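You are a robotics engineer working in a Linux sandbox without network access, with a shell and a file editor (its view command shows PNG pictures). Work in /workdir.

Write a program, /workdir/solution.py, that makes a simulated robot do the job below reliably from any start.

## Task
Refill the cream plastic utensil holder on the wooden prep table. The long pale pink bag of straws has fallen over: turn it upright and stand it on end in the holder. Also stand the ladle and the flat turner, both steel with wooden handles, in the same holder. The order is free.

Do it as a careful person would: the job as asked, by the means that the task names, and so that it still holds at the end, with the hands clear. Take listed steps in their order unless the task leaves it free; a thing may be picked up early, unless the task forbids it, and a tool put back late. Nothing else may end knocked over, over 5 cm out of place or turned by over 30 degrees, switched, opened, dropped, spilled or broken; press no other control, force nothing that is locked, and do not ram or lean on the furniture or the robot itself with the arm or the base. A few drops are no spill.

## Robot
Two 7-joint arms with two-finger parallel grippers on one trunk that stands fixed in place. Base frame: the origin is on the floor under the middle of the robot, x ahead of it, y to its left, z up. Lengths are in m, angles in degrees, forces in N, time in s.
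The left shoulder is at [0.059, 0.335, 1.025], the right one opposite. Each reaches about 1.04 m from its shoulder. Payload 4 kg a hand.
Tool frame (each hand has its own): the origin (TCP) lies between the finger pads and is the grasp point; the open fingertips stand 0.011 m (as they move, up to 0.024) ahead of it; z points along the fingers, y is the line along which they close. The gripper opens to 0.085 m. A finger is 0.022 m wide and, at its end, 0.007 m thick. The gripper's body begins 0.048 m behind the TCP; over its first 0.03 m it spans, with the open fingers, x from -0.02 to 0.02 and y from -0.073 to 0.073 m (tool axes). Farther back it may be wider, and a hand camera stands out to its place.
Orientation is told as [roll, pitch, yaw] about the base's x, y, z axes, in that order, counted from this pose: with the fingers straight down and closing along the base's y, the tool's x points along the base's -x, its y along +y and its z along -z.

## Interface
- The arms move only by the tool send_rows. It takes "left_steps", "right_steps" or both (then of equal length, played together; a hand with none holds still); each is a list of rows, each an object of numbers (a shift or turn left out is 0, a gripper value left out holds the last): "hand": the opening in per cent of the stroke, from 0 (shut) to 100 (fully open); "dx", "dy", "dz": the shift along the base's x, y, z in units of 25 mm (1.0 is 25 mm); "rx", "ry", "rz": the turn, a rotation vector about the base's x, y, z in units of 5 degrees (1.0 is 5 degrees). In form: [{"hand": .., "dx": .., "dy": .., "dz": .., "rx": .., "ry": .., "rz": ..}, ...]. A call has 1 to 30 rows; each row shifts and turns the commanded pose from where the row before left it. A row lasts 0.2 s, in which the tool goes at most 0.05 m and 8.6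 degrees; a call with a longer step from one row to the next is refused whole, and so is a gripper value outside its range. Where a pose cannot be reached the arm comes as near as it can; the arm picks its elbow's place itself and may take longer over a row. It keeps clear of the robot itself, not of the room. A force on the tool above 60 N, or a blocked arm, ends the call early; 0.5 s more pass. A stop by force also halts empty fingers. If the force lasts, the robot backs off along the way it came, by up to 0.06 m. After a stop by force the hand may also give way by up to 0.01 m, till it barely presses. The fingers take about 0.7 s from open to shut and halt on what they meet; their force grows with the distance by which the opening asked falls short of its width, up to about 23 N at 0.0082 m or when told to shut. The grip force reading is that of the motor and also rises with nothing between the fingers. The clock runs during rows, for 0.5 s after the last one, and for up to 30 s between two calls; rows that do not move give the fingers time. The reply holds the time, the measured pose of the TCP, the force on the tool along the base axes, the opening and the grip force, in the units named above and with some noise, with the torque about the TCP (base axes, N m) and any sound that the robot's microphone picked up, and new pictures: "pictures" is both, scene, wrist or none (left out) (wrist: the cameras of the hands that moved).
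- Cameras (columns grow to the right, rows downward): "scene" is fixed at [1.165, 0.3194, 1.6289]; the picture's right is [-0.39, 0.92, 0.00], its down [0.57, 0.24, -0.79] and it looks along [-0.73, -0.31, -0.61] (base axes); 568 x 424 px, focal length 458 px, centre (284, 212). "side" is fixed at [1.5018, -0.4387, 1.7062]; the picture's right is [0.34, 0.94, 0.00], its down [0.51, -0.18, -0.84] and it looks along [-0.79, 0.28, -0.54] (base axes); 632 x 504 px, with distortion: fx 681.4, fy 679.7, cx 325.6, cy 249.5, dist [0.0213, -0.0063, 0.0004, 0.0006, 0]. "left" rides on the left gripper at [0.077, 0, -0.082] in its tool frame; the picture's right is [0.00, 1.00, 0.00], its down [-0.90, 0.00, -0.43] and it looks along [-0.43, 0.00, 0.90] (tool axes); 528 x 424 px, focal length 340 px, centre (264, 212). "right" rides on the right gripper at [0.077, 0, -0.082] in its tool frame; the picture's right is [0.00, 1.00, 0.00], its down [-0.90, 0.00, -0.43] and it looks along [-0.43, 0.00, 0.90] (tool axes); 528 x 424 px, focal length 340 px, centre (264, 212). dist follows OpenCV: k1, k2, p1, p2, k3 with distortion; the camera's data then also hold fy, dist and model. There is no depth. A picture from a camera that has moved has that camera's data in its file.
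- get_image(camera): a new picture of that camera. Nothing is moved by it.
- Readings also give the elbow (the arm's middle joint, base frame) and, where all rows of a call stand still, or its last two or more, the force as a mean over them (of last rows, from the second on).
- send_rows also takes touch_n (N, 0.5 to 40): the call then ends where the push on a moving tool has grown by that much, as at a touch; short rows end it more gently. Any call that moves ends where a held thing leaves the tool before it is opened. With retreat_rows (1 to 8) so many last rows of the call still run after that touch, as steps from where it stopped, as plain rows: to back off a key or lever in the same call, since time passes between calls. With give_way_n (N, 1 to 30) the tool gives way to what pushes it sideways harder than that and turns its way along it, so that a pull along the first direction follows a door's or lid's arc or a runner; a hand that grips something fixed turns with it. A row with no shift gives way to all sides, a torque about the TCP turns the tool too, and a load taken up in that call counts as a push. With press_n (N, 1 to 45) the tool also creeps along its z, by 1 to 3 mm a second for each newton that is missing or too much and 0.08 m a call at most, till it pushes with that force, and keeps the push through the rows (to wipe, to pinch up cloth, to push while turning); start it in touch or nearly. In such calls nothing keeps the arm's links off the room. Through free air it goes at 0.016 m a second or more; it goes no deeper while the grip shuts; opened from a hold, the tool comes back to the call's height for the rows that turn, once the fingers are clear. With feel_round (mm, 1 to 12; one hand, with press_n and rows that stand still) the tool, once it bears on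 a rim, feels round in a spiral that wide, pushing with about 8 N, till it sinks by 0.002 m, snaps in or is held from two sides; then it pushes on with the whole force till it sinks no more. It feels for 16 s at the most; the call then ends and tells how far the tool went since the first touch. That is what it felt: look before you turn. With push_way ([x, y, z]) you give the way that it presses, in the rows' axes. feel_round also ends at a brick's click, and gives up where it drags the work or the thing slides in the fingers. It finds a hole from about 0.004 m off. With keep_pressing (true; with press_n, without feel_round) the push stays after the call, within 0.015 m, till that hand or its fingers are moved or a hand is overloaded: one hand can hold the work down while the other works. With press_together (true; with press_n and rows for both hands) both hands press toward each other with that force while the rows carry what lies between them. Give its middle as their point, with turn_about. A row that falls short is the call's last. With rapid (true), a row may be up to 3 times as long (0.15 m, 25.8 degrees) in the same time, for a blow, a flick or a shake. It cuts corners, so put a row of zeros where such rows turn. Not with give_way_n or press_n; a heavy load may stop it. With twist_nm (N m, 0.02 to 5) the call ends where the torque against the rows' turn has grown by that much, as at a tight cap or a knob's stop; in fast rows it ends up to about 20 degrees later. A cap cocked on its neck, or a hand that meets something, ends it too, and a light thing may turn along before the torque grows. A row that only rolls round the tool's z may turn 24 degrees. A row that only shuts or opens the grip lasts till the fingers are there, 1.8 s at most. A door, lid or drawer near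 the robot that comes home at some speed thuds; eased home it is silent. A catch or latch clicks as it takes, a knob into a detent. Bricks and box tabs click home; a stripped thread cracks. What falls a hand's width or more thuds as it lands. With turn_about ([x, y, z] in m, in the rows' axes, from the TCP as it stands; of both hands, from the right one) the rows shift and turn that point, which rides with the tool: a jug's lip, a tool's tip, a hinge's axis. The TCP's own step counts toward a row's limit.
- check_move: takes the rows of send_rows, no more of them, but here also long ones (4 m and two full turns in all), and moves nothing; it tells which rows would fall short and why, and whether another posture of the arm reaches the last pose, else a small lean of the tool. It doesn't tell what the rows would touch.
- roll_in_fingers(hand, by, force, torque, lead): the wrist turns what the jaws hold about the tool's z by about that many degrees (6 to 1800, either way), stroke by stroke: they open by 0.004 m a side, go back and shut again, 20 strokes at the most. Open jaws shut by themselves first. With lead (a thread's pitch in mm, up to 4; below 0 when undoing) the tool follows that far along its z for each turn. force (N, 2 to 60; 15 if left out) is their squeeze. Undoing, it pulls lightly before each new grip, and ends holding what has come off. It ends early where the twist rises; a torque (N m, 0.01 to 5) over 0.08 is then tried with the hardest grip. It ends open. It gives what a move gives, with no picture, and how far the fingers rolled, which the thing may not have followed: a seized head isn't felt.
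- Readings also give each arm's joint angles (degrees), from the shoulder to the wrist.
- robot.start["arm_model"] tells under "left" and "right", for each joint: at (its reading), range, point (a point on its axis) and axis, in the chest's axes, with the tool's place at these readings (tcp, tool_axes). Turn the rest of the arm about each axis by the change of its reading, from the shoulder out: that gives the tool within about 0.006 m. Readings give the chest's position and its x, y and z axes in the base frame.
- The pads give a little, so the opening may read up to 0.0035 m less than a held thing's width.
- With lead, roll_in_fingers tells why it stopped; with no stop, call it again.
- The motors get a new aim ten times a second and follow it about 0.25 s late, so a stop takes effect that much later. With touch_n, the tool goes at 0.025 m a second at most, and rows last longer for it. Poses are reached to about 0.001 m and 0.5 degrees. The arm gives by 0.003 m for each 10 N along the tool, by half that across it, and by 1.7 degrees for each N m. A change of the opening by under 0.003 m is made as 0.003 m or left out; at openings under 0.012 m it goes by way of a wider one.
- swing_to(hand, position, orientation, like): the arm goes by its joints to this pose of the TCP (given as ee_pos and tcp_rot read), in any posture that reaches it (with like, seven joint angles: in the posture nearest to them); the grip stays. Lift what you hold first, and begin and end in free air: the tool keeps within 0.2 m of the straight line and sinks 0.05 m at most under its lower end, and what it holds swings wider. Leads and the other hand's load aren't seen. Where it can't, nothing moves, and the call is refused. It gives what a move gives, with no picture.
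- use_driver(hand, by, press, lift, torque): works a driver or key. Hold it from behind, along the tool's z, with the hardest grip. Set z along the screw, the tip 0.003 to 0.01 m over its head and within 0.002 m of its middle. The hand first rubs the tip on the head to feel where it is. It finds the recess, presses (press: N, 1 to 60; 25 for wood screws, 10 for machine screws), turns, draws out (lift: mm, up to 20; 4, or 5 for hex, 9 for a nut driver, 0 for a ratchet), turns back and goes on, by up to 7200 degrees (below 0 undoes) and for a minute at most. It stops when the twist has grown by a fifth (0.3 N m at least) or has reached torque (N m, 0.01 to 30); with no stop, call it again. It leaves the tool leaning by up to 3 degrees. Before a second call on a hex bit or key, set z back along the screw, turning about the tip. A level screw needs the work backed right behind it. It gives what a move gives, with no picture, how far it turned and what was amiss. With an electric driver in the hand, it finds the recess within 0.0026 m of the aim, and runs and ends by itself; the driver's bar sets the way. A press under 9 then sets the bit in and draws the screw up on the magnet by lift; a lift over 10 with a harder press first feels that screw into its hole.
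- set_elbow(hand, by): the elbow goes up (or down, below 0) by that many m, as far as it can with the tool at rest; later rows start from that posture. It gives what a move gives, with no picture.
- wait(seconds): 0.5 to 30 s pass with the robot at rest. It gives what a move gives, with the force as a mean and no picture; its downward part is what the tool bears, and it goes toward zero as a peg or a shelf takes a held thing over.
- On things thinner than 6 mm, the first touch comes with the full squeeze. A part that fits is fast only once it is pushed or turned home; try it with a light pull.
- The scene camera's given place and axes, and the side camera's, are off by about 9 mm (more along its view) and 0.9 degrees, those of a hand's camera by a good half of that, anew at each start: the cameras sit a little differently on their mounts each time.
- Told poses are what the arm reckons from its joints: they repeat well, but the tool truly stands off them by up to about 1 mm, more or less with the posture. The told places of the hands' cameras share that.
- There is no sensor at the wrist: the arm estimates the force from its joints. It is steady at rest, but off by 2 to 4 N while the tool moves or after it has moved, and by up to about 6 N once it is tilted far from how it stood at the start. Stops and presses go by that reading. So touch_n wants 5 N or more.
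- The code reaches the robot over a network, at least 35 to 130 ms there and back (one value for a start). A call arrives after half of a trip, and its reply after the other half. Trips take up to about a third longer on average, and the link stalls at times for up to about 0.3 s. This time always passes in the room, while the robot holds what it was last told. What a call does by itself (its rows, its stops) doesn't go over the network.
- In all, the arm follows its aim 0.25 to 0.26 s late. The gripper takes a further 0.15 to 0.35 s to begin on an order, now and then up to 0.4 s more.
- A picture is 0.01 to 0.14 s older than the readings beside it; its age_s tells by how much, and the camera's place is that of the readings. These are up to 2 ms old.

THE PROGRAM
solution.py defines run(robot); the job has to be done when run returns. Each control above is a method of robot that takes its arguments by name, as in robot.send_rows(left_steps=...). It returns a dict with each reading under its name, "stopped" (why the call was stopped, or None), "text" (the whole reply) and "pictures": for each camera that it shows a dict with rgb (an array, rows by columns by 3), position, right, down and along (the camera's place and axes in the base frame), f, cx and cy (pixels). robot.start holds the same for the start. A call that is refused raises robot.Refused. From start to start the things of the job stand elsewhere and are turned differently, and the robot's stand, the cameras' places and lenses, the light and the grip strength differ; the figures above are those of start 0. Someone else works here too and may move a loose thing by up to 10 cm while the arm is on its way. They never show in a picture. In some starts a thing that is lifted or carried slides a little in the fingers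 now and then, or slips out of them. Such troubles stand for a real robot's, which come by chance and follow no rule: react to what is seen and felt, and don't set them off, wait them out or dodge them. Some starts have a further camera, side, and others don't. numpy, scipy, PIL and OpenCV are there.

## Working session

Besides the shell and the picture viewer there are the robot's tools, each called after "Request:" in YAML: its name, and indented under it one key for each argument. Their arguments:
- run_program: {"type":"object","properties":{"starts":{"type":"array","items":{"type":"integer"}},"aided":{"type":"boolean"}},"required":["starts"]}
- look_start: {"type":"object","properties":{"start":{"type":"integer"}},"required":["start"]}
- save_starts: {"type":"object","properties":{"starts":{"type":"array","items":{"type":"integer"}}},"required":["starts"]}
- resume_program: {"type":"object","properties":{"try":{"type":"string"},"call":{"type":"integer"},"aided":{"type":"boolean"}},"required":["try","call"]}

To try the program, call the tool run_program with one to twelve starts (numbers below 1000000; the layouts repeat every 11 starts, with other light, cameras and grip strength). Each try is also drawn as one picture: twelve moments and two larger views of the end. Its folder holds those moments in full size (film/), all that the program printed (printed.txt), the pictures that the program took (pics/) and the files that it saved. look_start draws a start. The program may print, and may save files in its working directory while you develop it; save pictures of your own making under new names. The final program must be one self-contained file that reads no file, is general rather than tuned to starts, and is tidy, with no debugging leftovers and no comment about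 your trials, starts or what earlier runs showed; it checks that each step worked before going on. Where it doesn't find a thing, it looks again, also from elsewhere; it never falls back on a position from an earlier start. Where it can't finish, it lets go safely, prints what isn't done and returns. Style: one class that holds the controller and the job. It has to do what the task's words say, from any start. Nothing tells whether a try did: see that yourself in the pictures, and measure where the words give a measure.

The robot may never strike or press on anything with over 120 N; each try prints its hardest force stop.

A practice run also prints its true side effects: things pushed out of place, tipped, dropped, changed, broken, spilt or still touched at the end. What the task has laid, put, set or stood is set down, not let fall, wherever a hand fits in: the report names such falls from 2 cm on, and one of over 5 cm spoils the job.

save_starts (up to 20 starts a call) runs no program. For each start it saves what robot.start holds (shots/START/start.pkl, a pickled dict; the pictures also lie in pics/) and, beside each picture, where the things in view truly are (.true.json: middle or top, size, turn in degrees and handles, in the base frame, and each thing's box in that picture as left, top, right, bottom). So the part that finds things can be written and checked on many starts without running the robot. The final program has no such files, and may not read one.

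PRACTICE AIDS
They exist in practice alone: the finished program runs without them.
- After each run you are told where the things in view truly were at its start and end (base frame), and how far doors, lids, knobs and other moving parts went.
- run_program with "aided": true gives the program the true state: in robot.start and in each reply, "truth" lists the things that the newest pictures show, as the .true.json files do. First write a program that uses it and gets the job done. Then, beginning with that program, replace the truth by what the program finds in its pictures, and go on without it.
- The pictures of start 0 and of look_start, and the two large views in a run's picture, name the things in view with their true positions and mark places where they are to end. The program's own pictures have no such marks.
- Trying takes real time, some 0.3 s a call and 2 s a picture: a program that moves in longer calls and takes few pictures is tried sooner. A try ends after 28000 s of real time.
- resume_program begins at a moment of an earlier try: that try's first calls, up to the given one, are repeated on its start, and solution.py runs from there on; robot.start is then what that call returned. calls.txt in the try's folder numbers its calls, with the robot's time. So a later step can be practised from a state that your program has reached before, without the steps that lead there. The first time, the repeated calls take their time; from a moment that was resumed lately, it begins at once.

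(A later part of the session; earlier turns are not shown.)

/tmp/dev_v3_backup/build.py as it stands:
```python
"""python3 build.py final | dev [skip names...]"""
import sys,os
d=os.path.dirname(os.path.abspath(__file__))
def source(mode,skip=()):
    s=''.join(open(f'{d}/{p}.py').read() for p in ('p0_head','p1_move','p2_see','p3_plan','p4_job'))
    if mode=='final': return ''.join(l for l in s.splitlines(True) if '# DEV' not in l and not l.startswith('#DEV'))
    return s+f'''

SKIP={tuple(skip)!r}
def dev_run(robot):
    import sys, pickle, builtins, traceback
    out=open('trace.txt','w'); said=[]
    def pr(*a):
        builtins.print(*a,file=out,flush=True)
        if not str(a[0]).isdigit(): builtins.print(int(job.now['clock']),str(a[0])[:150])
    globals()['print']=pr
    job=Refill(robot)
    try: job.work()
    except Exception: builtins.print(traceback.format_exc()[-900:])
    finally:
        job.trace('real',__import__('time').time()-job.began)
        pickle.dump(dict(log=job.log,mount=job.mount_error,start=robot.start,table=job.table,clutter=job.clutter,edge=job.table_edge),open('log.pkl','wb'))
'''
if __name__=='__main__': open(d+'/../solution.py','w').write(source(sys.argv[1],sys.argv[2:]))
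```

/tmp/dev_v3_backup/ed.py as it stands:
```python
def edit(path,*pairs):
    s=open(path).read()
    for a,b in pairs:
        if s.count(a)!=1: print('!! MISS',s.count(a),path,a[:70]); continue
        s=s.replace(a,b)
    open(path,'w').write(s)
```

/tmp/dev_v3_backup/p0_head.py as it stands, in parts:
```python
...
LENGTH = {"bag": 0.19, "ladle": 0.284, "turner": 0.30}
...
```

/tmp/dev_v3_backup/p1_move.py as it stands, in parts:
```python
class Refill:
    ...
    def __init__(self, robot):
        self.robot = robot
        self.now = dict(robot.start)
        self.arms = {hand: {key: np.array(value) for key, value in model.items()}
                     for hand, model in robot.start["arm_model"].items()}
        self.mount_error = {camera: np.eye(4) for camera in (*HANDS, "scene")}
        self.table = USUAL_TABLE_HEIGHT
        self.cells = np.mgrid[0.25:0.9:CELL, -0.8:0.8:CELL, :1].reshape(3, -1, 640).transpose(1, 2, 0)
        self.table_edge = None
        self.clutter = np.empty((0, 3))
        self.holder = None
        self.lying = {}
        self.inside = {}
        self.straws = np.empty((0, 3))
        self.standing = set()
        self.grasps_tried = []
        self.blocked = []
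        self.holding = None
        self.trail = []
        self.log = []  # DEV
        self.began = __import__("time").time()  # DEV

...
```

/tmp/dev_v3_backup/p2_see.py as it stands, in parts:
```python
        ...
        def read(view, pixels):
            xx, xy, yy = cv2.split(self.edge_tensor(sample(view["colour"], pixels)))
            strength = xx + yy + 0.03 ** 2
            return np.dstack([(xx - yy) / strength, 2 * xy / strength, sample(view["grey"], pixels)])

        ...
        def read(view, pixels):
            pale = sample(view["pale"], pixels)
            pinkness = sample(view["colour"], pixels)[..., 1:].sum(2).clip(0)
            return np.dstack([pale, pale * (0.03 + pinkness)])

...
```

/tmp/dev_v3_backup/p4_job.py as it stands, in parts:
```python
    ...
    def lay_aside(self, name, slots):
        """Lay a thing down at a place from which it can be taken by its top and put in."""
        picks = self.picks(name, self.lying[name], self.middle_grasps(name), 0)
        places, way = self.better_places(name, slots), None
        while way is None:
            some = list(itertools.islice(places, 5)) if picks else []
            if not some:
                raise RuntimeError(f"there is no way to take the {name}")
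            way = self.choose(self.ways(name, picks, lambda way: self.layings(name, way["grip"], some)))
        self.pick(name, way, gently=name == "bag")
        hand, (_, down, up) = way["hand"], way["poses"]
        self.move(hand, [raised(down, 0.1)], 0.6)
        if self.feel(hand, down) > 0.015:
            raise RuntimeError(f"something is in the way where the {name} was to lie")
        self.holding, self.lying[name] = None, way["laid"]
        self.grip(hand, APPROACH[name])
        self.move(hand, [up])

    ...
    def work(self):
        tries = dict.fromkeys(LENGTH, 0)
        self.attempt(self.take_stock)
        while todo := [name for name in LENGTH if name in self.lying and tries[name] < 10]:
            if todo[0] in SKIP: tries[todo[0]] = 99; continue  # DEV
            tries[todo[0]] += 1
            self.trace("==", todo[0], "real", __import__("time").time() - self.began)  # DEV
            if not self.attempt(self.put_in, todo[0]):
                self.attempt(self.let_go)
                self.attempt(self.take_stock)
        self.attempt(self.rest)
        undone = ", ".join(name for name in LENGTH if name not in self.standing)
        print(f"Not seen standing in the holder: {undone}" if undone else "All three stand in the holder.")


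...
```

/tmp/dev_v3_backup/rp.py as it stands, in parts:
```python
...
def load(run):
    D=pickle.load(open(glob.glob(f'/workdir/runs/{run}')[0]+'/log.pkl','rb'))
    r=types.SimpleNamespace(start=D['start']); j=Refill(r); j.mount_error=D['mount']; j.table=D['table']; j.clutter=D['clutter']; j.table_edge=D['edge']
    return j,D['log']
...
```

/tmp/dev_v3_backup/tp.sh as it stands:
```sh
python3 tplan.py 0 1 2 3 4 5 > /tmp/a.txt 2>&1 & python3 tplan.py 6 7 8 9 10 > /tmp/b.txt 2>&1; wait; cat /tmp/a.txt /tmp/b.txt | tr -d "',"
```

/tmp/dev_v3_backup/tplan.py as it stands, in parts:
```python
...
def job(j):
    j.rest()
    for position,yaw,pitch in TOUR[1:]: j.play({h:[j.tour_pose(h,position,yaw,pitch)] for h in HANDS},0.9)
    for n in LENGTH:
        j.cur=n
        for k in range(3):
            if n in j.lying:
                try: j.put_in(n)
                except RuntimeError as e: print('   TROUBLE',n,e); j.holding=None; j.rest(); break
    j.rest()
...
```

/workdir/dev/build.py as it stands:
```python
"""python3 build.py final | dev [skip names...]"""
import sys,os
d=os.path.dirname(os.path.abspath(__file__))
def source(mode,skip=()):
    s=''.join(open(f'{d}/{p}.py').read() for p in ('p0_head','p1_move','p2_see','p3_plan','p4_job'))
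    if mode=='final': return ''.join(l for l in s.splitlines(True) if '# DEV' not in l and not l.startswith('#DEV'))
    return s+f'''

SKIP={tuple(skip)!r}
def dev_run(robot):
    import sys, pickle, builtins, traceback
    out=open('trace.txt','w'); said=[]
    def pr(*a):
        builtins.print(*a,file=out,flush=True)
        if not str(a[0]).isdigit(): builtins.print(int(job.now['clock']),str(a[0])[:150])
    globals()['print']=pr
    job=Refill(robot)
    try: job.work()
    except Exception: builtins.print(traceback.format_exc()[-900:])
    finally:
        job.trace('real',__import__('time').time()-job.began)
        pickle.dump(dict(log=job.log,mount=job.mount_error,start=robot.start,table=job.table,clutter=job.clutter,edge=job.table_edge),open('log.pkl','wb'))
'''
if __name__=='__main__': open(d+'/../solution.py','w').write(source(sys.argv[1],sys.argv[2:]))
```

```bash
cd /workdir/dev; python3 - <<'E'
from ed import edit
edit('p1_move.py')if 0 else None
edit('p0_head.py') if 0 else None
edit('p1_move.py',('''        self.standing = set()
''','''        self.order = list(LENGTH)
        self.standing = set()
''')) if 'self.standing = set()' in open('p1_move.py').read() else edit('p0_head.py',('''        self.standing = set()
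''','''        self.order = list(LENGTH)
        self.standing = set()
'''))
edit('p4_job.py',('''            if not some:
                raise RuntimeError(f"there is no way to take the {name}")
''','''            if not some:
                self.order.sort(key=lambda other: other == name)
                raise RuntimeError(f"there is no way to take the {name} yet")
'''),('''for name in LENGTH if name in self.lying and tries[name] < 10]''','''for name in self.order if name in self.lying and tries[name] < 10]'''))
edit('tplan.py',('''    for n in LENGTH:
        j.cur=n
        for k in range(3):''','''    for n in [*LENGTH,*LENGTH]:
        j.cur=n
        for k in range(3):'''))
E
sh tp.sh | cut -c1-150
```

```text
start 0
   bag 3  (right 0.45 (0.023 15 1) head 82 tilt 35 [0.03 0.0 0.018] [0.09 0.0 1.0])
   ladle 10  (left 0.9 (0.035 0 1) head -8 tilt 83 [-0.026 -0.015 0.001] [-0.05 -0.12 0.99])
   turner 0  None
   turner 16  (left 1.52 (0.085 0 1) head 0 tilt 0 [0.03 0.06 0.0] 0)
   turner 9  (left 0.86 (0.035 20 1) head 7 tilt 75 [-0.034 0.021 0.004] [-0.02 0.08 1.0])
   clock 221 cpu 9.2 checks 64 [turner bag ladle]
start 1
   bag 3  (right 0.75 (0.023 8 1) head 95 tilt 35 [0.03 0.0 0.018] [0.09 0.0 1.0])
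   ladle 16  (left 0.62 (0.035 10 1) head 21 tilt 74 [-0.026 -0.014 0.002] [-0.02 -0.12 0.99])
   turner 0  None
   turner 16  (left 2.8 (0.085 -15 1) head -90 tilt 15 [0.03 0.12 0.0] 0)
   turner 13  (left 1.71 (0.035 20 1) head 5 tilt 75 [-0.034 0.023 0.004] [0.0 0.09 1.0])
   clock 218 cpu 8.4 checks 64 [turner bag ladle]
start 2
   bag 0  None
   bag 13  (right 1.72 (0.1 -15 1) head 119 tilt 15 [-0.03 0.0 0.0] 30)
   bag 3  (right 0.52 (0.023 15 1) head 90 tilt 35 [0.03 0.0 0.018] [0.09 0.0 1.0])
   ladle 13  (left 0.6 (0.035 10 1) head -29 tilt 72 [-0.034 -0.014 0.001] [-0.11 -0.11 0.99])
   turner 3  (left 1.05 (0.035 10 -1) head -15 tilt 85 [-0.034 0.021 0.004] [0.02 0.08 1.0])
   clock 219 cpu 8.0 checks 64 [turner bag ladle]
start 3
   bag 3  (right 0.39 (0.023 15 1) head 21 tilt 35 [0.03 0.0 0.018] [0.09 0.0 1.0])
   ladle 3  (left 1.02 (0.035 10 -1) head -83 tilt 72 [-0.034 -0.014 0.001] [-0.08 -0.12 0.99])
   turner 19  (left 1.58 (0.035 10 1) head -84 tilt 85 [-0.034 0.021 0.004] [0.02 0.08 1.0])
   clock 202 cpu 5.8 checks 52 [turner bag ladle]
start 4
   bag 0  None
   bag 15  (right 1.36 (0.1 0 1) head 0 tilt 0 [0.0 -0.0 0.0] 60)
   bag 3  (right 0.5 (0.023 15 1) head -34 tilt 35 [0.03 0.0 0.018] [0.09 0.0 1.0])
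   ladle 31  (left 0.54 (0.035 10 1) head -108 tilt 74 [-0.026 -0.014 0.002] [-0.02 -0.12 0.99])
   turner 3  (left 2.12 (0.035 10 -1) head -94 tilt 85 [-0.034 0.021 0.004] [-0.04 0.08 1.0])
   clock 230 cpu 7.9 checks 64 [turner bag ladle]
start 5
   bag 2  (right 0.78 (0.023 0 1) head 41 tilt 35 [-0.03 0.0 0.018] [-0.09 0.0 1.0])
   ladle 11  (left 1.08 (0.035 0 1) head -49 tilt 83 [0.026 0.015 0.001] [0.05 0.12 0.99])
   turner 11  (left 0.96 (0.035 30 1) head -49 tilt 65 [0.034 -0.023 0.004] [0.0 -0.09 1.0])
   clock 185 cpu 5.3 checks 52 [turner bag ladle]
start 6
   bag 3  (right 1.24 (0.023 8 1) head 113 tilt 35 [-0.03 0.0 0.018] [-0.09 0.0 1.0])
   ladle 16  (left 0.47 (0.035 10 1) head 9 tilt 72 [0.034 0.014 0.001] [0.08 0.12 0.99])
   turner 13  (left 1.58 (0.035 10 -1) head 8 tilt 85 [0.034 -0.021 0.004] [-0.02 -0.08 1.0])
   clock 183 cpu 5.8 checks 53 [bag ladle turner]
start 7
   bag 3  (right 0.44 (0.023 15 1) head -7 tilt 35 [0.03 0.0 0.018] [0.09 0.0 1.0])
   ladle 24  (left 0.51 (0.035 0 1) head -97 tilt 83 [-0.026 -0.015 0.001] [-0.05 -0.12 0.99])
   turner 15  (left 1.71 (0.035 10 1) head -97 tilt 85 [-0.034 0.023 0.004] [0.0 0.09 1.0])
   clock 182 cpu 6.2 checks 52 [bag ladle turner]
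start 8
   bag 1  (right 1.43 (0.023 0 1) head -43 tilt 35 [0.03 0.0 0.018] [0.09 0.0 1.0])
   ladle 8  (left 0.76 (0.035 10 1) head -102 tilt 75 [-0.026 -0.015 0.002] [0.01 -0.11 0.99])
   turner 0  None
   turner 16  (left 1.77 (0.085 0 1) head 0 tilt 0 [0.0 0.09 0.0] 0)
   turner 8  (left 1.14 (0.035 10 1) head -103 tilt 85 [-0.034 0.021 0.004] [-0.04 0.08 1.0])
   clock 220 cpu 9.5 checks 63 [bag ladle turner]
start 9
   bag 3  (right 0.7 (0.023 8 1) head -13 tilt 35 [0.03 0.0 0.018] [0.09 0.0 1.0])
   ladle 16  (left 0.47 (0.035 10 1) head -87 tilt 74 [-0.026 -0.014 0.002] [-0.02 -0.12 0.99])
   turner 16  (left 0.84 (0.035 10 -1) head -88 tilt 85 [-0.034 0.021 0.004] [-0.02 0.08 1.0])
   clock 186 cpu 5.5 checks 52 [bag ladle turner]
start 10
   bag 1  (right 1.29 (0.023 0 1) head 107 tilt 35 [0.03 0.0 0.018] [0.09 0.0 1.0])
   ladle 16  (left 0.51 (0.035 10 -1) head 3 tilt 72 [-0.034 -0.014 0.001] [-0.08 -0.12 0.99])
   turner 18  (left 0.52 (0.035 10 1) head 2 tilt 85 [-0.034 0.021 0.004] [0.02 0.08 1.0])
   clock 185 cpu 6.0 checks 53 [bag ladle turner]
```

```bash
cd /workdir/dev; cat rp.py | head -60; ls ../runs | tail -15
```

```text
"""replay helpers"""
import pickle,glob,numpy as np,types,build,cv2
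G={}; exec(build.source('dev'),G); globals().update({k:v for k,v in G.items() if not k.startswith('__')})
np.set_printoptions(precision=3,suppress=True,linewidth=200)
def load(run):
    D=pickle.load(open(glob.glob(f'/workdir/runs/{run}')[0]+'/log.pkl','rb'))
    r=types.SimpleNamespace(start=D['start']); j=Refill(r); j.mount_error=D['mount']; j.table=D['table']; j.clutter=D['clutter']; j.table_edge=D['edge']
    return j,D['log']
def view(j,e):
    j.now.update(e['st']); j.holder=e['holder'] if e['holder'] is not None else j.holder
    return j.make_view(e['cam'],e['pic'])
def draw(v,name,pose,im=None,col=(0,255,0),sc=2):
    if im is None:
        im=(v['rgb'][:,:,::-1]*(0.5+0.5*v['clear'][...,None])).astype(np.uint8); im=cv2.resize(im,None,fx=sc,fy=sc,interpolation=cv2.INTER_CUBIC)
    for p in project(v,Refill.outline(v,name,pose)[0]): cv2.circle(im,(int((p[0]+.5)*sc),int((p[1]+.5)*sc)),1,col,-1)
    return im
011_start9
014_start2
015_start2
016_start0
016_start1
016_start16
016_start4
016_start6
016_start901
016_start904
016_start905
016_start910
016_start911
016_start917
016_start920
```

```bash
cd /workdir/dev; python3 build.py dev; python3 -c "import ast;ast.parse(open('../solution.py').read())"; grep -c truth ../solution.py
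```

```text
1
```

Request:
run_program:
  starts: [0,4,904,905,920,911,6,16,917,910,901,1]
  aided: true

```text
start 0: the program ran to its end; ended at 265 s after 204 calls; force stops 0; side effects: none; picture: runs/017_start0/film.png
truly, at the start (base frame, m): ladle middle [0.58, 0.342, 0.793], turned 90.0 degrees; turner middle [0.47, 0.34, 0.784], turned 90.0 degrees; straw bag middle [0.526, -0.31, 0.795], turned 169.0 degrees; utensil holder middle [0.471, 0.02, 0.885], turned 82.0 degrees
truly, at the end (base frame, m): ladle middle [0.49, -0.015, 0.923], turned 152.0 degrees; turner middle [0.433, -0.003, 0.933], turned 6.0 degrees; straw bag middle [0.479, 0.068, 0.87]; sour plum jar middle [0.48, -0.48, 0.88], turned 90.0 degrees; morning pill box friday lid middle [0.691, 0.37, 0.804], turned to -0.0 degrees (shut 0.0, open 110.0); morning pill box thursday lid middle [0.691, 0.4, 0.804], turned to -0.0 degrees (shut 0.0, open 110.0); morning pill box saturday lid middle [0.691, 0.34, 0.804], turned to -0.0 degrees (shut 0.0, open 110.0); morning pill box wednesday lid middle [0.691, 0.43, 0.804], turned to -0.0 degrees (shut 0.0, open 110.0)
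truly, parts that move: morning pill box friday lid turns from 0 (shut) to 110 (open) degrees: -0 at the start, -0 to -0 on the way, -0 at the end; morning pill box thursday lid turns from 0 (shut) to 110 (open) degrees: -0 at the start, -0 to -0 on the way, -0 at the end; morning pill box saturday lid turns from 0 (shut) to 110 (open) degrees: -0 at the start, -0 to -0 on the way, -0 at the end; morning pill box wednesday lid turns from 0 (shut) to 110 (open) degrees: -0 at the start, -0 to -0 on the way, -0 at the end; morning pill box sunday lid turns from 0 (shut) to 110 (open) degrees: -0 at the start, -0 to -0 on the way, -0 at the end; morning pill box tuesday lid turns from 0 (shut) to 110 (open) degrees: -0 at the start, -0 to -0 on the way, -0 at the end; morning pill box monday lid turns from 0 (shut) to 110 (open) degrees: -0 at the start, -0 to -0 on the way, -0 at the end
265 All three stand in the holder.

start 4: the program ran to its end; ended at 273 s after 207 calls; force stops 0; side effects: none; picture: runs/017_start4/film.png
truly, at the start (base frame, m): ladle middle [0.54, 0.215, 0.793], turned 93.0 degrees; turner middle [0.42, 0.111, 0.784], turned 92.0 degrees; straw bag middle [0.477, -0.36, 0.795], turned 169.0 degrees; utensil holder middle [0.516, -0.178, 0.885], turned -34.0 degrees; sour plum jar middle [0.43, -0.53, 0.88], turned 90.0 degrees; stone pestle middle [0.69, -0.215, 0.865], turned 90.0 degrees
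truly, at the end (base frame, m): ladle middle [0.521, -0.208, 0.91], turned 132.0 degrees; turner middle [0.503, -0.129, 0.933], turned -108.0 degrees; straw bag middle [0.555, -0.196, 0.871]; sour plum jar middle [0.43, -0.53, 0.88], turned 90.0 degrees; utensil holder middle [0.516, -0.178, 0.885], turned -34.0 degrees; morning pill box wednesday lid middle [0.641, 0.38, 0.804], turned to -0.0 degrees (shut 0.0, open 110.0); morning pill box tuesday lid middle [0.641, 0.41, 0.804], turned to -0.0 degrees (shut 0.0, open 110.0); morning pill box thursday lid middle [0.641, 0.35, 0.804], turned to -0.0 degrees (shut 0.0, open 110.0); morning pill box monday lid middle [0.641, 0.44, 0.804], turned to -0.0 degrees (shut 0.0, open 110.0); morning pill box friday lid middle [0.641, 0.32, 0.804], turned to -0.0 degrees (shut 0.0, open 110.0); morning pill box saturday lid middle [0.641, 0.29, 0.804], turned to -0.0 degrees (shut 0.0, open 110.0); morning pill box sunday lid middle [0.641, 0.26, 0.804], turned to -0.0 degrees (shut 0.0, open 110.0); morning pill box middle [0.645, 0.35, 0.791], turned -90.0 degrees; stone pestle middle [0.69, -0.215, 0.865], turned 90.0 degrees; garlic clove middle [0.651, -0.47, 0.795], turned 90.0 degrees
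truly, parts that move: morning pill box wednesday lid turns from 0 (shut) to 110 (open) degrees: -0 at the start, -0 to -0 on the way, -0 at the end; morning pill box thursday lid turns from 0 (shut) to 110 (open) degrees: -0 at the start, -0 to -0 on the way, -0 at the end; morning pill box tuesday lid turns from 0 (shut) to 110 (open) degrees: -0 at the start, -0 to -0 on the way, -0 at the end; morning pill box friday lid turns from 0 (shut) to 110 (open) degrees: -0 at the start, -0 to -0 on the way, -0 at the end; morning pill box monday lid turns from 0 (shut) to 110 (open) degrees: -0 at the start, -0 to -0 on the way, -0 at the end; morning pill box saturday lid turns from 0 (shut) to 110 (open) degrees: -0 at the start, -0 to -0 on the way, -0 at the end; morning pill box sunday lid turns from 0 (shut) to 110 (open) degrees: -0 at the start, -0 to -0 on the way, -0 at the end; dial turns from 0 (shut) to 355 (open) degrees: 0 at the start, 0 to 0 on the way, 0 at the end
273 All three stand in the holder.

start 904: the program ran to its end; ended at 412 s after 310 calls; force stops 0; side effects: none; picture: runs/017_start904/film.png
truly, at the start (base frame, m): ladle middle [0.58, 0.342, 0.793], turned 90.0 degrees; turner middle [0.478, 0.271, 0.784], turned -93.0 degrees; straw bag middle [0.528, -0.314, 0.795], turned 179.0 degrees; utensil holder middle [0.611, -0.175, 0.885], turned 90.0 degrees
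truly, at the end (base frame, m): ladle middle [0.64, -0.2, 0.924], turned 139.0 degrees; turner middle [0.576, -0.201, 0.933], turned 1.0 degrees; straw bag middle [0.602, -0.124, 0.869]; sour plum jar middle [0.48, -0.48, 0.88], turned 90.0 degrees; utensil holder middle [0.612, -0.175, 0.885], turned 90.0 degrees; morning pill box friday lid middle [0.691, 0.37, 0.804], turned to -0.0 degrees (shut 0.0, open 110.0); morning pill box thursday lid middle [0.691, 0.4, 0.804], turned to -0.0 degrees (shut 0.0, open 110.0); morning pill box saturday lid middle [0.691, 0.34, 0.804], turned to -0.0 degrees (shut 0.0, open 110.0)
truly, parts that move: morning pill box friday lid turns from 0 (shut) to 110 (open) degrees: -0 at the start, -0 to -0 on the way, -0 at the end; morning pill box thursday lid turns from 0 (shut) to 110 (open) degrees: -0 at the start, -0 to -0 on the way, -0 at the end; morning pill box saturday lid turns from 0 (shut) to 110 (open) degrees: -0 at the start, -0 to -0 on the way, -0 at the end; morning pill box wednesday lid turns from 0 (shut) to 110 (open) degrees: -0 at the start, -0 to -0 on the way, -0 at the end; morning pill box sunday lid turns from 0 (shut) to 110 (open) degrees: -0 at the start, -0 to -0 on the way, -0 at the end; morning pill box tuesday lid turns from 0 (shut) to 110 (open) degrees: -0 at the start, -0 to -0 on the way, -0 at the end; morning pill box monday lid turns from 0 (shut) to 110 (open) degrees: -0 at the start, -0 to -0 on the way, -0 at the end
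83 Trouble: the bag is no longer where it was
143 Trouble: stopped in row 8 (right hand): the held thing left the tool; the commanded pose is now the measured one
412 All three stand in the holder.

start 905: the program ran to its end; ended at 233 s after 178 calls; force stops 0; side effects: none; picture: runs/017_start905/film.png
truly, at the start (base frame, m): ladle middle [0.509, 0.342, 0.793], turned 89.0 degrees; turner middle [0.407, 0.384, 0.784], turned 86.0 degrees; straw bag middle [0.476, -0.31, 0.795], turned 169.0 degrees; utensil holder middle [0.506, 0.071, 0.885], turned 21.0 degrees
truly, at the end (base frame, m): ladle middle [0.469, 0.032, 0.921], turned 66.0 degrees; utensil box top [0.507, 0.071, 0.784], turned 22.0 degrees; turner middle [0.548, 0.051, 0.934], turned 97.0 degrees; straw bag middle [0.548, 0.107, 0.871]; sour plum jar middle [0.43, -0.48, 0.88], turned 90.0 degrees; morning pill box friday lid middle [0.641, 0.37, 0.804], turned to -0.0 degrees (shut 0.0, open 110.0); morning pill box thursday lid middle [0.641, 0.4, 0.804], turned to -0.0 degrees (shut 0.0, open 110.0); morning pill box saturday lid middle [0.641, 0.34, 0.804], turned to -0.0 degrees (shut 0.0, open 110.0); morning pill box wednesday lid middle [0.641, 0.43, 0.804], turned to -0.0 degrees (shut 0.0, open 110.0); morning pill box sunday lid middle [0.641, 0.31, 0.804], turned to -0.0 degrees (shut 0.0, open 110.0); morning pill box tuesday lid middle [0.641, 0.46, 0.804], turned to -0.0 degrees (shut 0.0, open 110.0); garlic clove middle [0.651, -0.42, 0.795], turned 90.0 degrees; morning pill box monday lid middle [0.641, 0.49, 0.804], turned to -0.0 degrees (shut 0.0, open 110.0); morning pill box middle [0.645, 0.4, 0.791], turned -90.0 degrees; utensil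 holder middle [0.507, 0.071, 0.885], turned 22.0 degrees; garlic clove middle [0.669, -0.42, 0.795], turned 90.0 degrees
truly, parts that move: morning pill box friday lid turns from 0 (shut) to 110 (open) degrees: -0 at the start, -0 to -0 on the way, -0 at the end; morning pill box thursday lid turns from 0 (shut) to 110 (open) degrees: -0 at the start, -0 to -0 on the way, -0 at the end; morning pill box saturday lid turns from 0 (shut) to 110 (open) degrees: -0 at the start, -0 to -0 on the way, -0 at the end; morning pill box wednesday lid turns from 0 (shut) to 110 (open) degrees: -0 at the start, -0 to -0 on the way, -0 at the end; morning pill box sunday lid turns from 0 (shut) to 110 (open) degrees: -0 at the start, -0 to -0 on the way, -0 at the end; morning pill box tuesday lid turns from 0 (shut) to 110 (open) degrees: -0 at the start, -0 to -0 on the way, -0 at the end; morning pill box monday lid turns from 0 (shut) to 110 (open) degrees: -0 at the start, -0 to -0 on the way, -0 at the end
232 All three stand in the holder.

start 920: the program ran to its end; ended at 314 s after 230 calls; force stops 0; side effects: none; picture: runs/017_start920/film.png
truly, at the start (base frame, m): ladle middle [0.58, 0.292, 0.793], turned 90.0 degrees; turner middle [0.476, 0.368, 0.784], turned 89.0 degrees; straw bag middle [0.526, -0.36, 0.795], turned 169.0 degrees; utensil holder middle [0.499, 0.007, 0.885], turned -7.0 degrees
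truly, at the end (base frame, m): ladle middle [0.456, -0.012, 0.923], turned 62.0 degrees; utensil box top [0.5, 0.007, 0.784], turned -7.0 degrees; turner middle [0.468, 0.045, 0.933], turned -82.0 degrees; straw bag middle [0.545, -0.011, 0.865]; sour plum jar middle [0.48, -0.53, 0.88], turned 90.0 degrees; morning pill box wednesday lid middle [0.691, 0.38, 0.804], turned to -0.0 degrees (shut 0.0, open 110.0); morning pill box thursday lid middle [0.691, 0.35, 0.804], turned to -0.0 degrees (shut 0.0, open 110.0); morning pill box tuesday lid middle [0.691, 0.41, 0.804], turned to -0.0 degrees (shut 0.0, open 110.0)
truly, parts that move: morning pill box wednesday lid turns from 0 (shut) to 110 (open) degrees: -0 at the start, -0 to -0 on the way, -0 at the end; morning pill box tuesday lid turns from 0 (shut) to 110 (open) degrees: -0 at the start, -0 to -0 on the way, -0 at the end; morning pill box thursday lid turns from 0 (shut) to 110 (open) degrees: -0 at the start, -0 to -0 on the way, -0 at the end; morning pill box sunday lid turns from 0 (shut) to 110 (open) degrees: -0 at the start, -0 to -0 on the way, -0 at the end; morning pill box saturday lid turns from 0 (shut) to 110 (open) degrees: -0 at the start, -0 to -0 on the way, -0 at the end; morning pill box friday lid turns from 0 (shut) to 110 (open) degrees: -0 at the start, -0 to -0 on the way, -0 at the end; morning pill box monday lid turns from 0 (shut) to 110 (open) degrees: -0 at the start, -0 to -0 on the way, -0 at the end
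188 Trouble: the turner cannot be lined up with the holder
313 All three stand in the holder.

start 911: the program ran to its end; ended at 228 s after 174 calls; force stops 0; side effects: none; picture: runs/017_start911/film.png
truly, at the start (base frame, m): ladle middle [0.63, 0.342, 0.793], turned 90.0 degrees; turner middle [0.488, 0.294, 0.784], turned -85.0 degrees; straw bag middle [0.576, -0.31, 0.795], turned 169.0 degrees; utensil holder middle [0.573, -0.03, 0.885], turned -13.0 degrees
truly, at the end (base frame, m): ladle middle [0.591, -0.055, 0.91], turned 148.0 degrees; turner middle [0.538, 0.011, 0.933], turned -74.0 degrees; straw bag middle [0.616, -0.039, 0.869]; sour plum jar middle [0.53, -0.48, 0.88], turned 90.0 degrees
truly, parts that move: morning pill box sunday lid turns from 0 (shut) to 110 (open) degrees: -0 at the start, -0 to -0 on the way, -0 at the end; morning pill box saturday lid turns from 0 (shut) to 110 (open) degrees: -0 at the start, -0 to -0 on the way, -0 at the end; morning pill box friday lid turns from 0 (shut) to 110 (open) degrees: -0 at the start, -0 to -0 on the way, -0 at the end; morning pill box thursday lid turns from 0 (shut) to 110 (open) degrees: -0 at the start, -0 to -0 on the way, -0 at the end; morning pill box wednesday lid turns from 0 (shut) to 110 (open) degrees: -0 at the start, -0 to -0 on the way, -0 at the end; morning pill box tuesday lid turns from 0 (shut) to 110 (open) degrees: -0 at the start, -0 to -0 on the way, -0 at the end; morning pill box monday lid turns from 0 (shut) to 110 (open) degrees: -0 at the start, -0 to -0 on the way, -0 at the end
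227 All three stand in the holder.

start 6: the program ran to its end; ended at 219 s after 176 calls; force stops 0; side effects: none; picture: runs/017_start6/film.png
truly, at the start (base frame, m): ladle middle [0.63, 0.342, 0.793], turned 90.0 degrees; turner middle [0.495, 0.38, 0.784], turned -93.0 degrees; straw bag middle [0.577, -0.31, 0.795], turned 169.0 degrees; utensil holder middle [0.531, 0.051, 0.885], turned -67.0 degrees
truly, at the end (base frame, m): ladle middle [0.563, 0.032, 0.923], turned -159.0 degrees; turner middle [0.511, 0.005, 0.934], turned 24.0 degrees; straw bag middle [0.512, 0.09, 0.868]; sour plum jar middle [0.53, -0.48, 0.88], turned 90.0 degrees
truly, parts that move: morning pill box sunday lid turns from 0 (shut) to 110 (open) degrees: -0 at the start, -0 to -0 on the way, -0 at the end; morning pill box saturday lid turns from 0 (shut) to 110 (open) degrees: -0 at the start, -0 to -0 on the way, -0 at the end; morning pill box friday lid turns from 0 (shut) to 110 (open) degrees: -0 at the start, -0 to -0 on the way, -0 at the end; morning pill box thursday lid turns from 0 (shut) to 110 (open) degrees: -0 at the start, -0 to -0 on the way, -0 at the end; morning pill box wednesday lid turns from 0 (shut) to 110 (open) degrees: -0 at the start, -0 to -0 on the way, -0 at the end; morning pill box tuesday lid turns from 0 (shut) to 110 (open) degrees: -0 at the start, -0 to -0 on the way, -0 at the end; morning pill box monday lid turns from 0 (shut) to 110 (open) degrees: -0 at the start, -0 to -0 on the way, -0 at the end
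219 All three stand in the holder.

start 16: the program ran to its end; ended at 446 s after 315 calls; force stops 0; side effects: none; picture: runs/017_start16/film.png
truly, at the start (base frame, m): ladle middle [0.588, 0.501, 0.793], turned -91.0 degrees; turner middle [0.47, 0.34, 0.784], turned 90.0 degrees; straw bag middle [0.526, -0.31, 0.795], turned 169.0 degrees; utensil holder middle [0.545, -0.025, 0.885], turned -139.0 degrees
truly, at the end (base frame, m): ladle middle [0.579, -0.028, 0.923], turned -153.0 degrees; turner middle [0.542, 0.022, 0.942], turned -23.0 degrees; straw bag middle [0.531, -0.029, 0.807]; sour plum jar middle [0.48, -0.48, 0.88], turned 90.0 degrees; morning pill box friday lid middle [0.691, 0.37, 0.804], turned to -0.0 degrees (shut 0.0, open 110.0); morning pill box thursday lid middle [0.691, 0.4, 0.804], turned to -0.0 degrees (shut 0.0, open 110.0); morning pill box saturday lid middle [0.691, 0.34, 0.804], turned to -0.0 degrees (shut 0.0, open 110.0)
truly, parts that move: morning pill box friday lid turns from 0 (shut) to 110 (open) degrees: -0 at the start, -0 to -0 on the way, -0 at the end; morning pill box thursday lid turns from 0 (shut) to 110 (open) degrees: -0 at the start, -0 to -0 on the way, -0 at the end; morning pill box saturday lid turns from 0 (shut) to 110 (open) degrees: -0 at the start, -0 to -0 on the way, -0 at the end; morning pill box sunday lid turns from 0 (shut) to 110 (open) degrees: -0 at the start, -0 to -0 on the way, -0 at the end; morning pill box wednesday lid turns from 0 (shut) to 110 (open) degrees: -0 at the start, -0 to -0 on the way, -0 at the end; morning pill box tuesday lid turns from 0 (shut) to 110 (open) degrees: -0 at the start, -0 to -0 on the way, -0 at the end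; morning pill box monday lid turns from 0 (shut) to 110 (open) degrees: -0 at the start, -0 to -0 on the way, -0 at the end; meat mincer crank turns from 0 (shut) to 360 (open) degrees: 0 at the start, 0 to 0 on the way, 0 at the end
87 Trouble: the bag is not seen in the holder
314 Trouble: the turner cannot be lined up with the holder
445 All three stand in the holder.

start 917: the program ran to its end; ended at 491 s after 341 calls; force stops 0; side effects: none; picture: runs/017_start917/film.png
truly, at the start (base frame, m): ladle middle [0.54, 0.215, 0.793], turned 93.0 degrees; turner middle [0.42, 0.111, 0.784], turned 92.0 degrees; straw bag middle [0.476, -0.36, 0.795], turned 169.0 degrees; utensil holder middle [0.516, -0.178, 0.885], turned -34.0 degrees; sour plum jar middle [0.43, -0.53, 0.88], turned 90.0 degrees
truly, at the end (base frame, m): ladle middle [0.476, -0.181, 0.923], turned 29.0 degrees; utensil box top [0.517, -0.178, 0.784], turned -34.0 degrees; turner middle [0.511, -0.131, 0.934], turned -109.0 degrees; straw bag middle [0.564, -0.197, 0.87]; sour plum jar middle [0.43, -0.53, 0.88], turned 90.0 degrees; utensil holder middle [0.517, -0.178, 0.885], turned -34.0 degrees; morning pill box wednesday lid middle [0.641, 0.38, 0.804], turned to -0.0 degrees (shut 0.0, open 110.0); morning pill box tuesday lid middle [0.641, 0.41, 0.804], turned to -0.0 degrees (shut 0.0, open 110.0); morning pill box thursday lid middle [0.641, 0.35, 0.804], turned to -0.0 degrees (shut 0.0, open 110.0); morning pill box monday lid middle [0.641, 0.44, 0.804], turned to -0.0 degrees (shut 0.0, open 110.0); morning pill box friday lid middle [0.641, 0.32, 0.804], turned to -0.0 degrees (shut 0.0, open 110.0); morning pill box saturday lid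 middle [0.641, 0.29, 0.804], turned to -0.0 degrees (shut 0.0, open 110.0); morning pill box sunday lid middle [0.641, 0.26, 0.804], turned to -0.0 degrees (shut 0.0, open 110.0); morning pill box middle [0.645, 0.35, 0.791], turned -90.0 degrees; stone pestle middle [0.69, -0.215, 0.865], turned 90.0 degrees; garlic clove middle [0.651, -0.47, 0.795], turned 90.0 degrees
truly, parts that move: morning pill box wednesday lid turns from 0 (shut) to 110 (open) degrees: -0 at the start, -0 to -0 on the way, -0 at the end; morning pill box tuesday lid turns from 0 (shut) to 110 (open) degrees: -0 at the start, -0 to -0 on the way, -0 at the end; morning pill box thursday lid turns from 0 (shut) to 110 (open) degrees: -0 at the start, -0 to -0 on the way, -0 at the end; morning pill box monday lid turns from 0 (shut) to 110 (open) degrees: -0 at the start, -0 to -0 on the way, -0 at the end; morning pill box friday lid turns from 0 (shut) to 110 (open) degrees: -0 at the start, -0 to -0 on the way, -0 at the end; morning pill box saturday lid turns from 0 (shut) to 110 (open) degrees: -0 at the start, -0 to -0 on the way, -0 at the end; morning pill box sunday lid turns from 0 (shut) to 110 (open) degrees: -0 at the start, -0 to -0 on the way, -0 at the end
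215 Trouble: the turner is no longer where it was
490 All three stand in the holder.

start 910: the program ran to its end; ended at 197 s after 172 calls; force stops 0; side effects: none; picture: runs/017_start910/film.png
truly, at the start (base frame, m): ladle middle [0.576, 0.329, 0.793], turned 99.0 degrees; turner middle [0.47, 0.34, 0.784], turned 90.0 degrees; straw bag middle [0.526, -0.31, 0.795], turned 169.0 degrees; utensil holder middle [0.506, -0.041, 0.885], turned -43.0 degrees
truly, at the end (base frame, m): ladle middle [0.51, -0.072, 0.911], turned 118.0 degrees; utensil box top [0.506, -0.041, 0.784], turned -42.0 degrees; turner middle [0.499, 0.01, 0.933], turned -103.0 degrees; straw bag middle [0.54, -0.069, 0.869]; sour plum jar middle [0.48, -0.48, 0.88], turned 90.0 degrees; morning pill box friday lid middle [0.691, 0.37, 0.804], turned to -0.0 degrees (shut 0.0, open 110.0); morning pill box thursday lid middle [0.691, 0.4, 0.804], turned to -0.0 degrees (shut 0.0, open 110.0); morning pill box saturday lid middle [0.691, 0.34, 0.804], turned to -0.0 degrees (shut 0.0, open 110.0)
truly, parts that move: morning pill box friday lid turns from 0 (shut) to 110 (open) degrees: -0 at the start, -0 to -0 on the way, -0 at the end; morning pill box thursday lid turns from 0 (shut) to 110 (open) degrees: -0 at the start, -0 to -0 on the way, -0 at the end; morning pill box saturday lid turns from 0 (shut) to 110 (open) degrees: -0 at the start, -0 to -0 on the way, -0 at the end; morning pill box sunday lid turns from 0 (shut) to 110 (open) degrees: -0 at the start, -0 to -0 on the way, -0 at the end; morning pill box wednesday lid turns from 0 (shut) to 110 (open) degrees: -0 at the start, -0 to -0 on the way, -0 at the end; morning pill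 box tuesday lid turns from 0 (shut) to 110 (open) degrees: -0 at the start, -0 to -0 on the way, -0 at the end
197 All three stand in the holder.

start 901: the program ran to its end; ended at 600 s after 425 calls; force stops 0; side effects: none; picture: runs/017_start901/film.png
truly, at the start (base frame, m): ladle middle [0.638, 0.298, 0.793], turned -78.0 degrees; turner middle [0.52, 0.34, 0.784], turned 90.0 degrees; straw bag middle [0.576, -0.31, 0.795], turned 169.0 degrees; utensil holder middle [0.564, -0.031, 0.885], turned 107.0 degrees
truly, at the end (base frame, m): ladle middle [0.543, -0.09, 0.925], turned 57.0 degrees; turner middle [0.603, -0.046, 0.933], turned -164.0 degrees; straw bag middle [0.551, 0.01, 0.867]; sour plum jar middle [0.53, -0.48, 0.88], turned 90.0 degrees
truly, parts that move: morning pill box sunday lid turns from 0 (shut) to 110 (open) degrees: -0 at the start, -0 to -0 on the way, -0 at the end; morning pill box saturday lid turns from 0 (shut) to 110 (open) degrees: -0 at the start, -0 to -0 on the way, -0 at the end; morning pill box friday lid turns from 0 (shut) to 110 (open) degrees: -0 at the start, -0 to -0 on the way, -0 at the end; morning pill box thursday lid turns from 0 (shut) to 110 (open) degrees: -0 at the start, -0 to -0 on the way, -0 at the end; morning pill box wednesday lid turns from 0 (shut) to 110 (open) degrees: -0 at the start, -0 to -0 on the way, -0 at the end; morning pill box tuesday lid turns from 0 (shut) to 110 (open) degrees: -0 at the start, -0 to -0 on the way, -0 at the end; morning pill box monday lid turns from 0 (shut) to 110 (open) degrees: -0 at the start, -0 to -0 on the way, -0 at the end
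151 Trouble: the ladle is not seen in the holder
228 Trouble: stopped in row 5 (left hand): the held thing left the tool; the commanded pose is now the measured one
302 Trouble: the turner cannot be lined up with the holder
388 Trouble: stopped in row 9 (left hand): the held thing left the tool; the commanded pose is now the measured one
460 Trouble: the turner cannot be lined up with the holder
599 All three stand in the holder.

start 1: the program ran to its end; ended at 517 s after 378 calls; force stops 0; side effects: none; picture: runs/017_start1/film.png
truly, at the start (base frame, m): ladle middle [0.622, 0.357, 0.793], turned 87.0 degrees; turner middle [0.52, 0.34, 0.784], turned 90.0 degrees; straw bag middle [0.576, -0.31, 0.795], turned 169.0 degrees; utensil holder middle [0.496, 0.081, 0.885], turned 95.0 degrees
truly, at the end (base frame, m): ladle middle [0.523, 0.056, 0.923], turned 164.0 degrees; turner middle [0.463, 0.058, 0.933], turned 6.0 degrees; straw bag middle [0.49, 0.133, 0.871]; sour plum jar middle [0.53, -0.48, 0.88], turned 90.0 degrees; utensil holder middle [0.496, 0.085, 0.885], turned 95.0 degrees
truly, parts that move: morning pill box sunday lid turns from 0 (shut) to 110 (open) degrees: -0 at the start, -0 to -0 on the way, -0 at the end; morning pill box saturday lid turns from 0 (shut) to 110 (open) degrees: -0 at the start, -0 to -0 on the way, -0 at the end; morning pill box friday lid turns from 0 (shut) to 110 (open) degrees: -0 at the start, -0 to -0 on the way, -0 at the end; morning pill box thursday lid turns from 0 (shut) to 110 (open) degrees: -0 at the start, -0 to -0 on the way, -0 at the end; morning pill box wednesday lid turns from 0 (shut) to 110 (open) degrees: -0 at the start, -0 to -0 on the way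, -0 at the end; morning pill box tuesday lid turns from 0 (shut) to 110 (open) degrees: -0 at the start, -0 to -0 on the way, -0 at the end; morning pill box monday lid turns from 0 (shut) to 110 (open) degrees: -0 at the start, -0 to -0 on the way, -0 at the end
65 Trouble: the bag did not go into the holder
130 Trouble: stopped in row 8 (right hand): the held thing left the tool; the commanded pose is now the measured one
241 Trouble: the ladle is not seen in the hand
391 Trouble: the fingers did not close on the turner
516 All three stand in the holder.
```

```bash
cd /workdir; grep -v "moved\|holder 0\." runs/017_start16/trace.txt | cut -c1-170 | head -70
```

```text
17 table 0.78
17 scene 0.744 [0.   0.01 0.  ]
17 ladle 0.864 1.0 [0.586 0.501 0.784] -90.733
17 turner 0.852 1.0 [0.468 0.34  0.784] 90.074
17 bag 0.182 0.015 [ 0.524 -0.315  0.795] 79.419
17 == bag real 71.366
38 watch [0.235 0.058 1.193] [ 0.678 -0.182 -0.712] -0.823
38 way right 0.784 (0.023, 0, 1) heading 40.582 [0.03  0.    0.018]
41 bag 0.192 0.014 [ 0.525 -0.312  0.795] 78.881
43 bag 0.2 0.012 [ 0.525 -0.311  0.795] 78.893
44 bag 0.148 0.011 [ 0.526 -0.309  0.795] 79.79
48   felt right [ 0.539 -0.24   0.808] [-0. -0. -0.] [1.1, -0.4, -0.6]
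53   grip right 0 0.002 12.2
54   grip right 0.008 0.008 0.4
56   grip right 0 0.001 23.9
63 hang 3615 918 [-0.031 -0.016 -0.148]
68 outside 2 2
71   felt right [0.575 0.002 0.98 ] [ 0.001 -0.    -0.   ] [-2.0, -1.2, 1.5]
72   grip right 0.012 0.013 0.0
75   grip right 0.03 0.03 0.1
88 straws 683 [-0.068 -0.032  0.03 ] [-0.006 -0.     0.063] [0.068 0.044 0.144]
Trouble: the bag is not seen in the holder
114 ladle 0.868 1.0 [0.586 0.501 0.784] -90.753
114 turner 0.834 1.0 [0.468 0.34  0.784] 90.086
127 straws 551 [-0.064 -0.028  0.03 ] [-0.041  0.016  0.059] [0.048 0.044 0.126]
150 ladle 0.879 1.0 [0.586 0.501 0.784] -90.818
150 turner 0.858 1.0 [0.468 0.34  0.784] 90.042
165 straws 632 [-0.064 -0.028  0.03 ] [-0.025  0.014  0.061] [0.048 0.044 0.15 ]
190 ladle 0.879 1.0 [0.586 0.501 0.784] -90.795
190 turner 0.849 1.0 [0.468 0.34  0.784] 90.059
206 straws 1544 [-0.068 -0.028  0.03 ] [-0.03   0.012  0.071] [0.068 0.044 0.192]
206 == ladle real 878.786
222 watch [ 0.348 -0.222  1.261] [ 0.668  0.672 -0.319] 0.9
222 way left 1.457 (0.035, 10, -1) heading -18.556 [-0.026 -0.015  0.002]
225 again ladle 0.957 0.002
227 again ladle 0.957 0.001
229 again ladle 0.882 0.0
232   felt left [0.588 0.611 0.807] [0. 0. 0.] [-0.5, -2.2, 2.4]
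234   grip left 0 0.018 30.0
244 in hand ladle 0.402 [-0.001  0.    -0.018] -0.037
259   felt left [ 0.532 -0.066  1.041] [ 0.     0.    -0.002] [-4.0, -0.7, 1.1]
261   grip left 0.045 0.045 0.0
275 straws 4360 [-0.068 -0.044  0.03 ] [0.004 0.004 0.068] [0.068 0.036 0.18 ]
275 == turner real 1167.054
293 watch [ 0.348 -0.221  1.26 ] [ 0.671  0.671 -0.314] -0.9
293 way left 1.794 (0.035, 20, 1) heading -19.19 [0.008 0.021 0.004]
296 again turner 0.962 0.001
298 again turner 0.943 0.001
299 again turner 0.913 0.001
303   felt left [0.469 0.219 0.809] [-0.    -0.    -0.001] [0.4, 2.8, -1.4]
305   grip left 0 0.018 29.8
315 in hand turner 0.836 [-0.001  0.     0.003] 0.082
Trouble: the turner cannot be lined up with the holder
329   felt left [0.469 0.219 0.809] [ 0.    -0.001  0.   ] [2.3, 2.0, -0.6]
330   grip left 0.045 0.045 0.1
352 turner 0.809 1.0 [0.469 0.341 0.784] 89.786
368 straws 1963 [-0.064 -0.032  0.03 ] [-0.003 -0.001  0.061] [0.068 0.044 0.162]
368 == turner real 1542.25
382 watch [ 0.322 -0.086  1.31 ] [ 0.343  0.092 -0.935] 0.997
382 way left 1.132 (0.035, 10, 1) heading -79.31 [0.034 0.021 0.004]
385 again turner 0.963 0.0
387 again turner 0.928 0.001
388 again turner 0.898 0.003
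391   felt left [0.469 0.224 0.808] [-0.001 -0.001  0.   ] [1.7, 0.9, 0.8]
393   grip left 0 0.018 30.1
402 in hand turner 0.675 [-0.004  0.     0.005] 0.517
415 stopped stopped in row 21 (left hand): the force on the tool changed by as much as was asked; the commanded pose now l
416 stopped stopped in row 3 (left hand): the force on the tool changed by as much as was asked; the commanded pose now li
416   felt left [0.548 0.058 1.051] [-0.     0.    -0.021] [-2.1, -4.6, 3.5]
418   grip left 0.045 0.045 0.1
```

```bash
cd /workdir/dev; python3 bagstat.py '017*'; python3 hist.py '017_start16' | cut -c1-200 | head -40
```

```text
017_start0 r (0.023, 15, 1) 0.002 17.7 [-0.012 -0.014 -0.151] | ['cx48 cz86 minx22 top176'] ['cx48 cz86 minx22 top176']
017_start1 r (0.023, 15, 1) 0.002 24.6 [-0.002 -0.    -0.152] | ['cx49 cz87 minx21 top177'] ['cx48 cz87 minx21 top177']
017_start4 r (0.023, 15, 1) 0.002 14.1 [ 0.004  0.001 -0.158] | ['cx42 cz87 minx3 top178'] ['cx42 cz87 minx3 top178']
017_start6 r (0.023, 0, 1) 0.002 26.6 [-0.023  0.002 -0.159] | ['cx43 cz84 minx9 top174'] ['cx43 cz84 minx9 top174']
017_start16 r (0.023, 0, 1) 0.001 23.9 [-0.031 -0.016 -0.148] | ['cx13 cz32 minx-71 top87'] ['cx13 cz23 minx-70 top72']
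017_start901 r (0.023, 0, 1) 0.002 15.6 [-0.016 -0.006 -0.153] | ['cx43 cz84 minx12 top172'] ['cx43 cz83 minx12 top172']
017_start904 r (0.023, 8, 1) 0.002 32.8 [-0.018  0.002 -0.149] | ['cx51 cz85 minx40 top176'] ['cx51 cz85 minx40 top176']
017_start905 r (0.023, 15, 1) 0.002 22.4 [ 0.008 -0.016 -0.155] | ['cx52 cz87 minx34 top178'] ['cx52 cz87 minx34 top178']
017_start910 r (0.023, 0, 1) 0.002 16.2 [-0.008  0.002 -0.148] | ['cx44 cz85 minx14 top175'] ['cx44 cz85 minx15 top175']
017_start911 r (0.023, 8, 1) 0.002 30.6 [-0.003 -0.004 -0.15 ] | ['cx44 cz85 minx6 top174'] ['cx44 cz85 minx7 top174']
017_start917 r (0.023, 15, 1) 0.002 18.1 [ 0.009  0.011 -0.156] | ['cx50 cz86 minx38 top178'] ['cx50 cz86 minx39 top178']
017_start920 r (0.023, 15, 1) 0.002 34.4 [-0.009 -0.019 -0.154] | ['cx47 cz81 minx18 top171'] ['cx47 cz81 minx18 top171']
-- 017_start16
19 68 bag c[35 2 159] top242 11 36 85|3 -17 71|45 -23 186|59 22 199
21 80 bag c[-13 8 32] top87 -70 45 62|-68 14 43|58 -45 18|71 5 18
71 259 bag c[-14 5 23] top69 -70 45 50|-69 9 25|55 -45 15|70 4 23; ladle c[-31 -23 146] foot[-33 -9 5] top[-29 -38 287] lean6
72 264 ladle c[-7 -23 148] foot[-33 -9 9] top[19 -37 287] lean12
102 416 ladle c[24 -24 141] foot[-31 -9 11] top[80 -39 271] lean24; turner c[42 33 152] foot[47 42 2] top[37 23 302] lean4
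103 421 turner c[29 37 158] foot[24 47 8] top[33 28 308] lean4
```

```bash
cd /workdir/dev; cat show.py; python3 - <<'E'
from rp import *
j,L=load('017_start16')
for i,e in enumerate(L[10:30],10): print(i,e['cam'],e['by'],round(e['st']['clock']))
E
```

```text
"""show.py run ncols scale idx...   (no idx: list the looks with truth)"""
import pickle,sys,cv2,numpy as np,glob
d=glob.glob(f'/workdir/runs/{sys.argv[1]}')[0]; D=pickle.load(open(d+'/log.pkl','rb')); L=D['log']
if len(sys.argv)==2:
    last={}
    for i,e in enumerate(L):
        out=[]
        for t in e['truth'] or []:
            if t['name'] in('ladle','turner','straw bag','utensil holder'):
                k=(tuple(t['centre']),t.get('yaw'),t.get('tilt'),tuple(t.get('foot_top_z',())))
                if last.get(t['name'])!=k: out.append(f"{t['name'][:6]} {t['centre']} y{t.get('yaw')} t{t.get('tilt')} {t.get('foot_top_z')}".replace(', ',' '))
                last[t['name']]=k
        if out or e['by']!='tour': print(i,round(e['st']['clock']),e['cam'],e['by'][:9],*out)
else:
    n=int(sys.argv[2]); sc=float(sys.argv[3]); ims=[]
    for i in map(int,sys.argv[4:]):
        im=cv2.resize(L[i]['pic']['rgb'][:,:,::-1],(int(528*sc),int(424*sc)),interpolation=cv2.INTER_AREA if sc<1 else cv2.INTER_CUBIC).copy(); cv2.putText(im,f"{i} {L[i]['cam']}",(4,16),0,0.55,(0,0,255),2); ims.append(im)
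    while len(ims)%n: ims.append(0*ims[0])
    cv2.imwrite('/workdir/dev/m.png',np.vstack([np.hstack(ims[k:k+n]) for k in range(0,len(ims),n)]))
10 scene align_scene_camera 17
11 right look_again 41
12 right look_again 43
13 left watch_holder 44
14 right look_again 44
15 left aim 63
16 right aim 63
17 left bag_points 63
18 scene bag_points 63
19 left bag_points 68
20 scene bag_points 68
21 left put_in 80
22 right put_in 80
23 right look_into_holder 82
24 right look_into_holder 84
25 right look_into_holder 88
26 left tour 101
27 right tour 101
28 left tour 104
29 right tour 104
```

```bash
cd /workdir/dev; python3 show.py 017_start16 3 1 15 16 18 19 20 21 23 24 25
```

```text
(no output)
```

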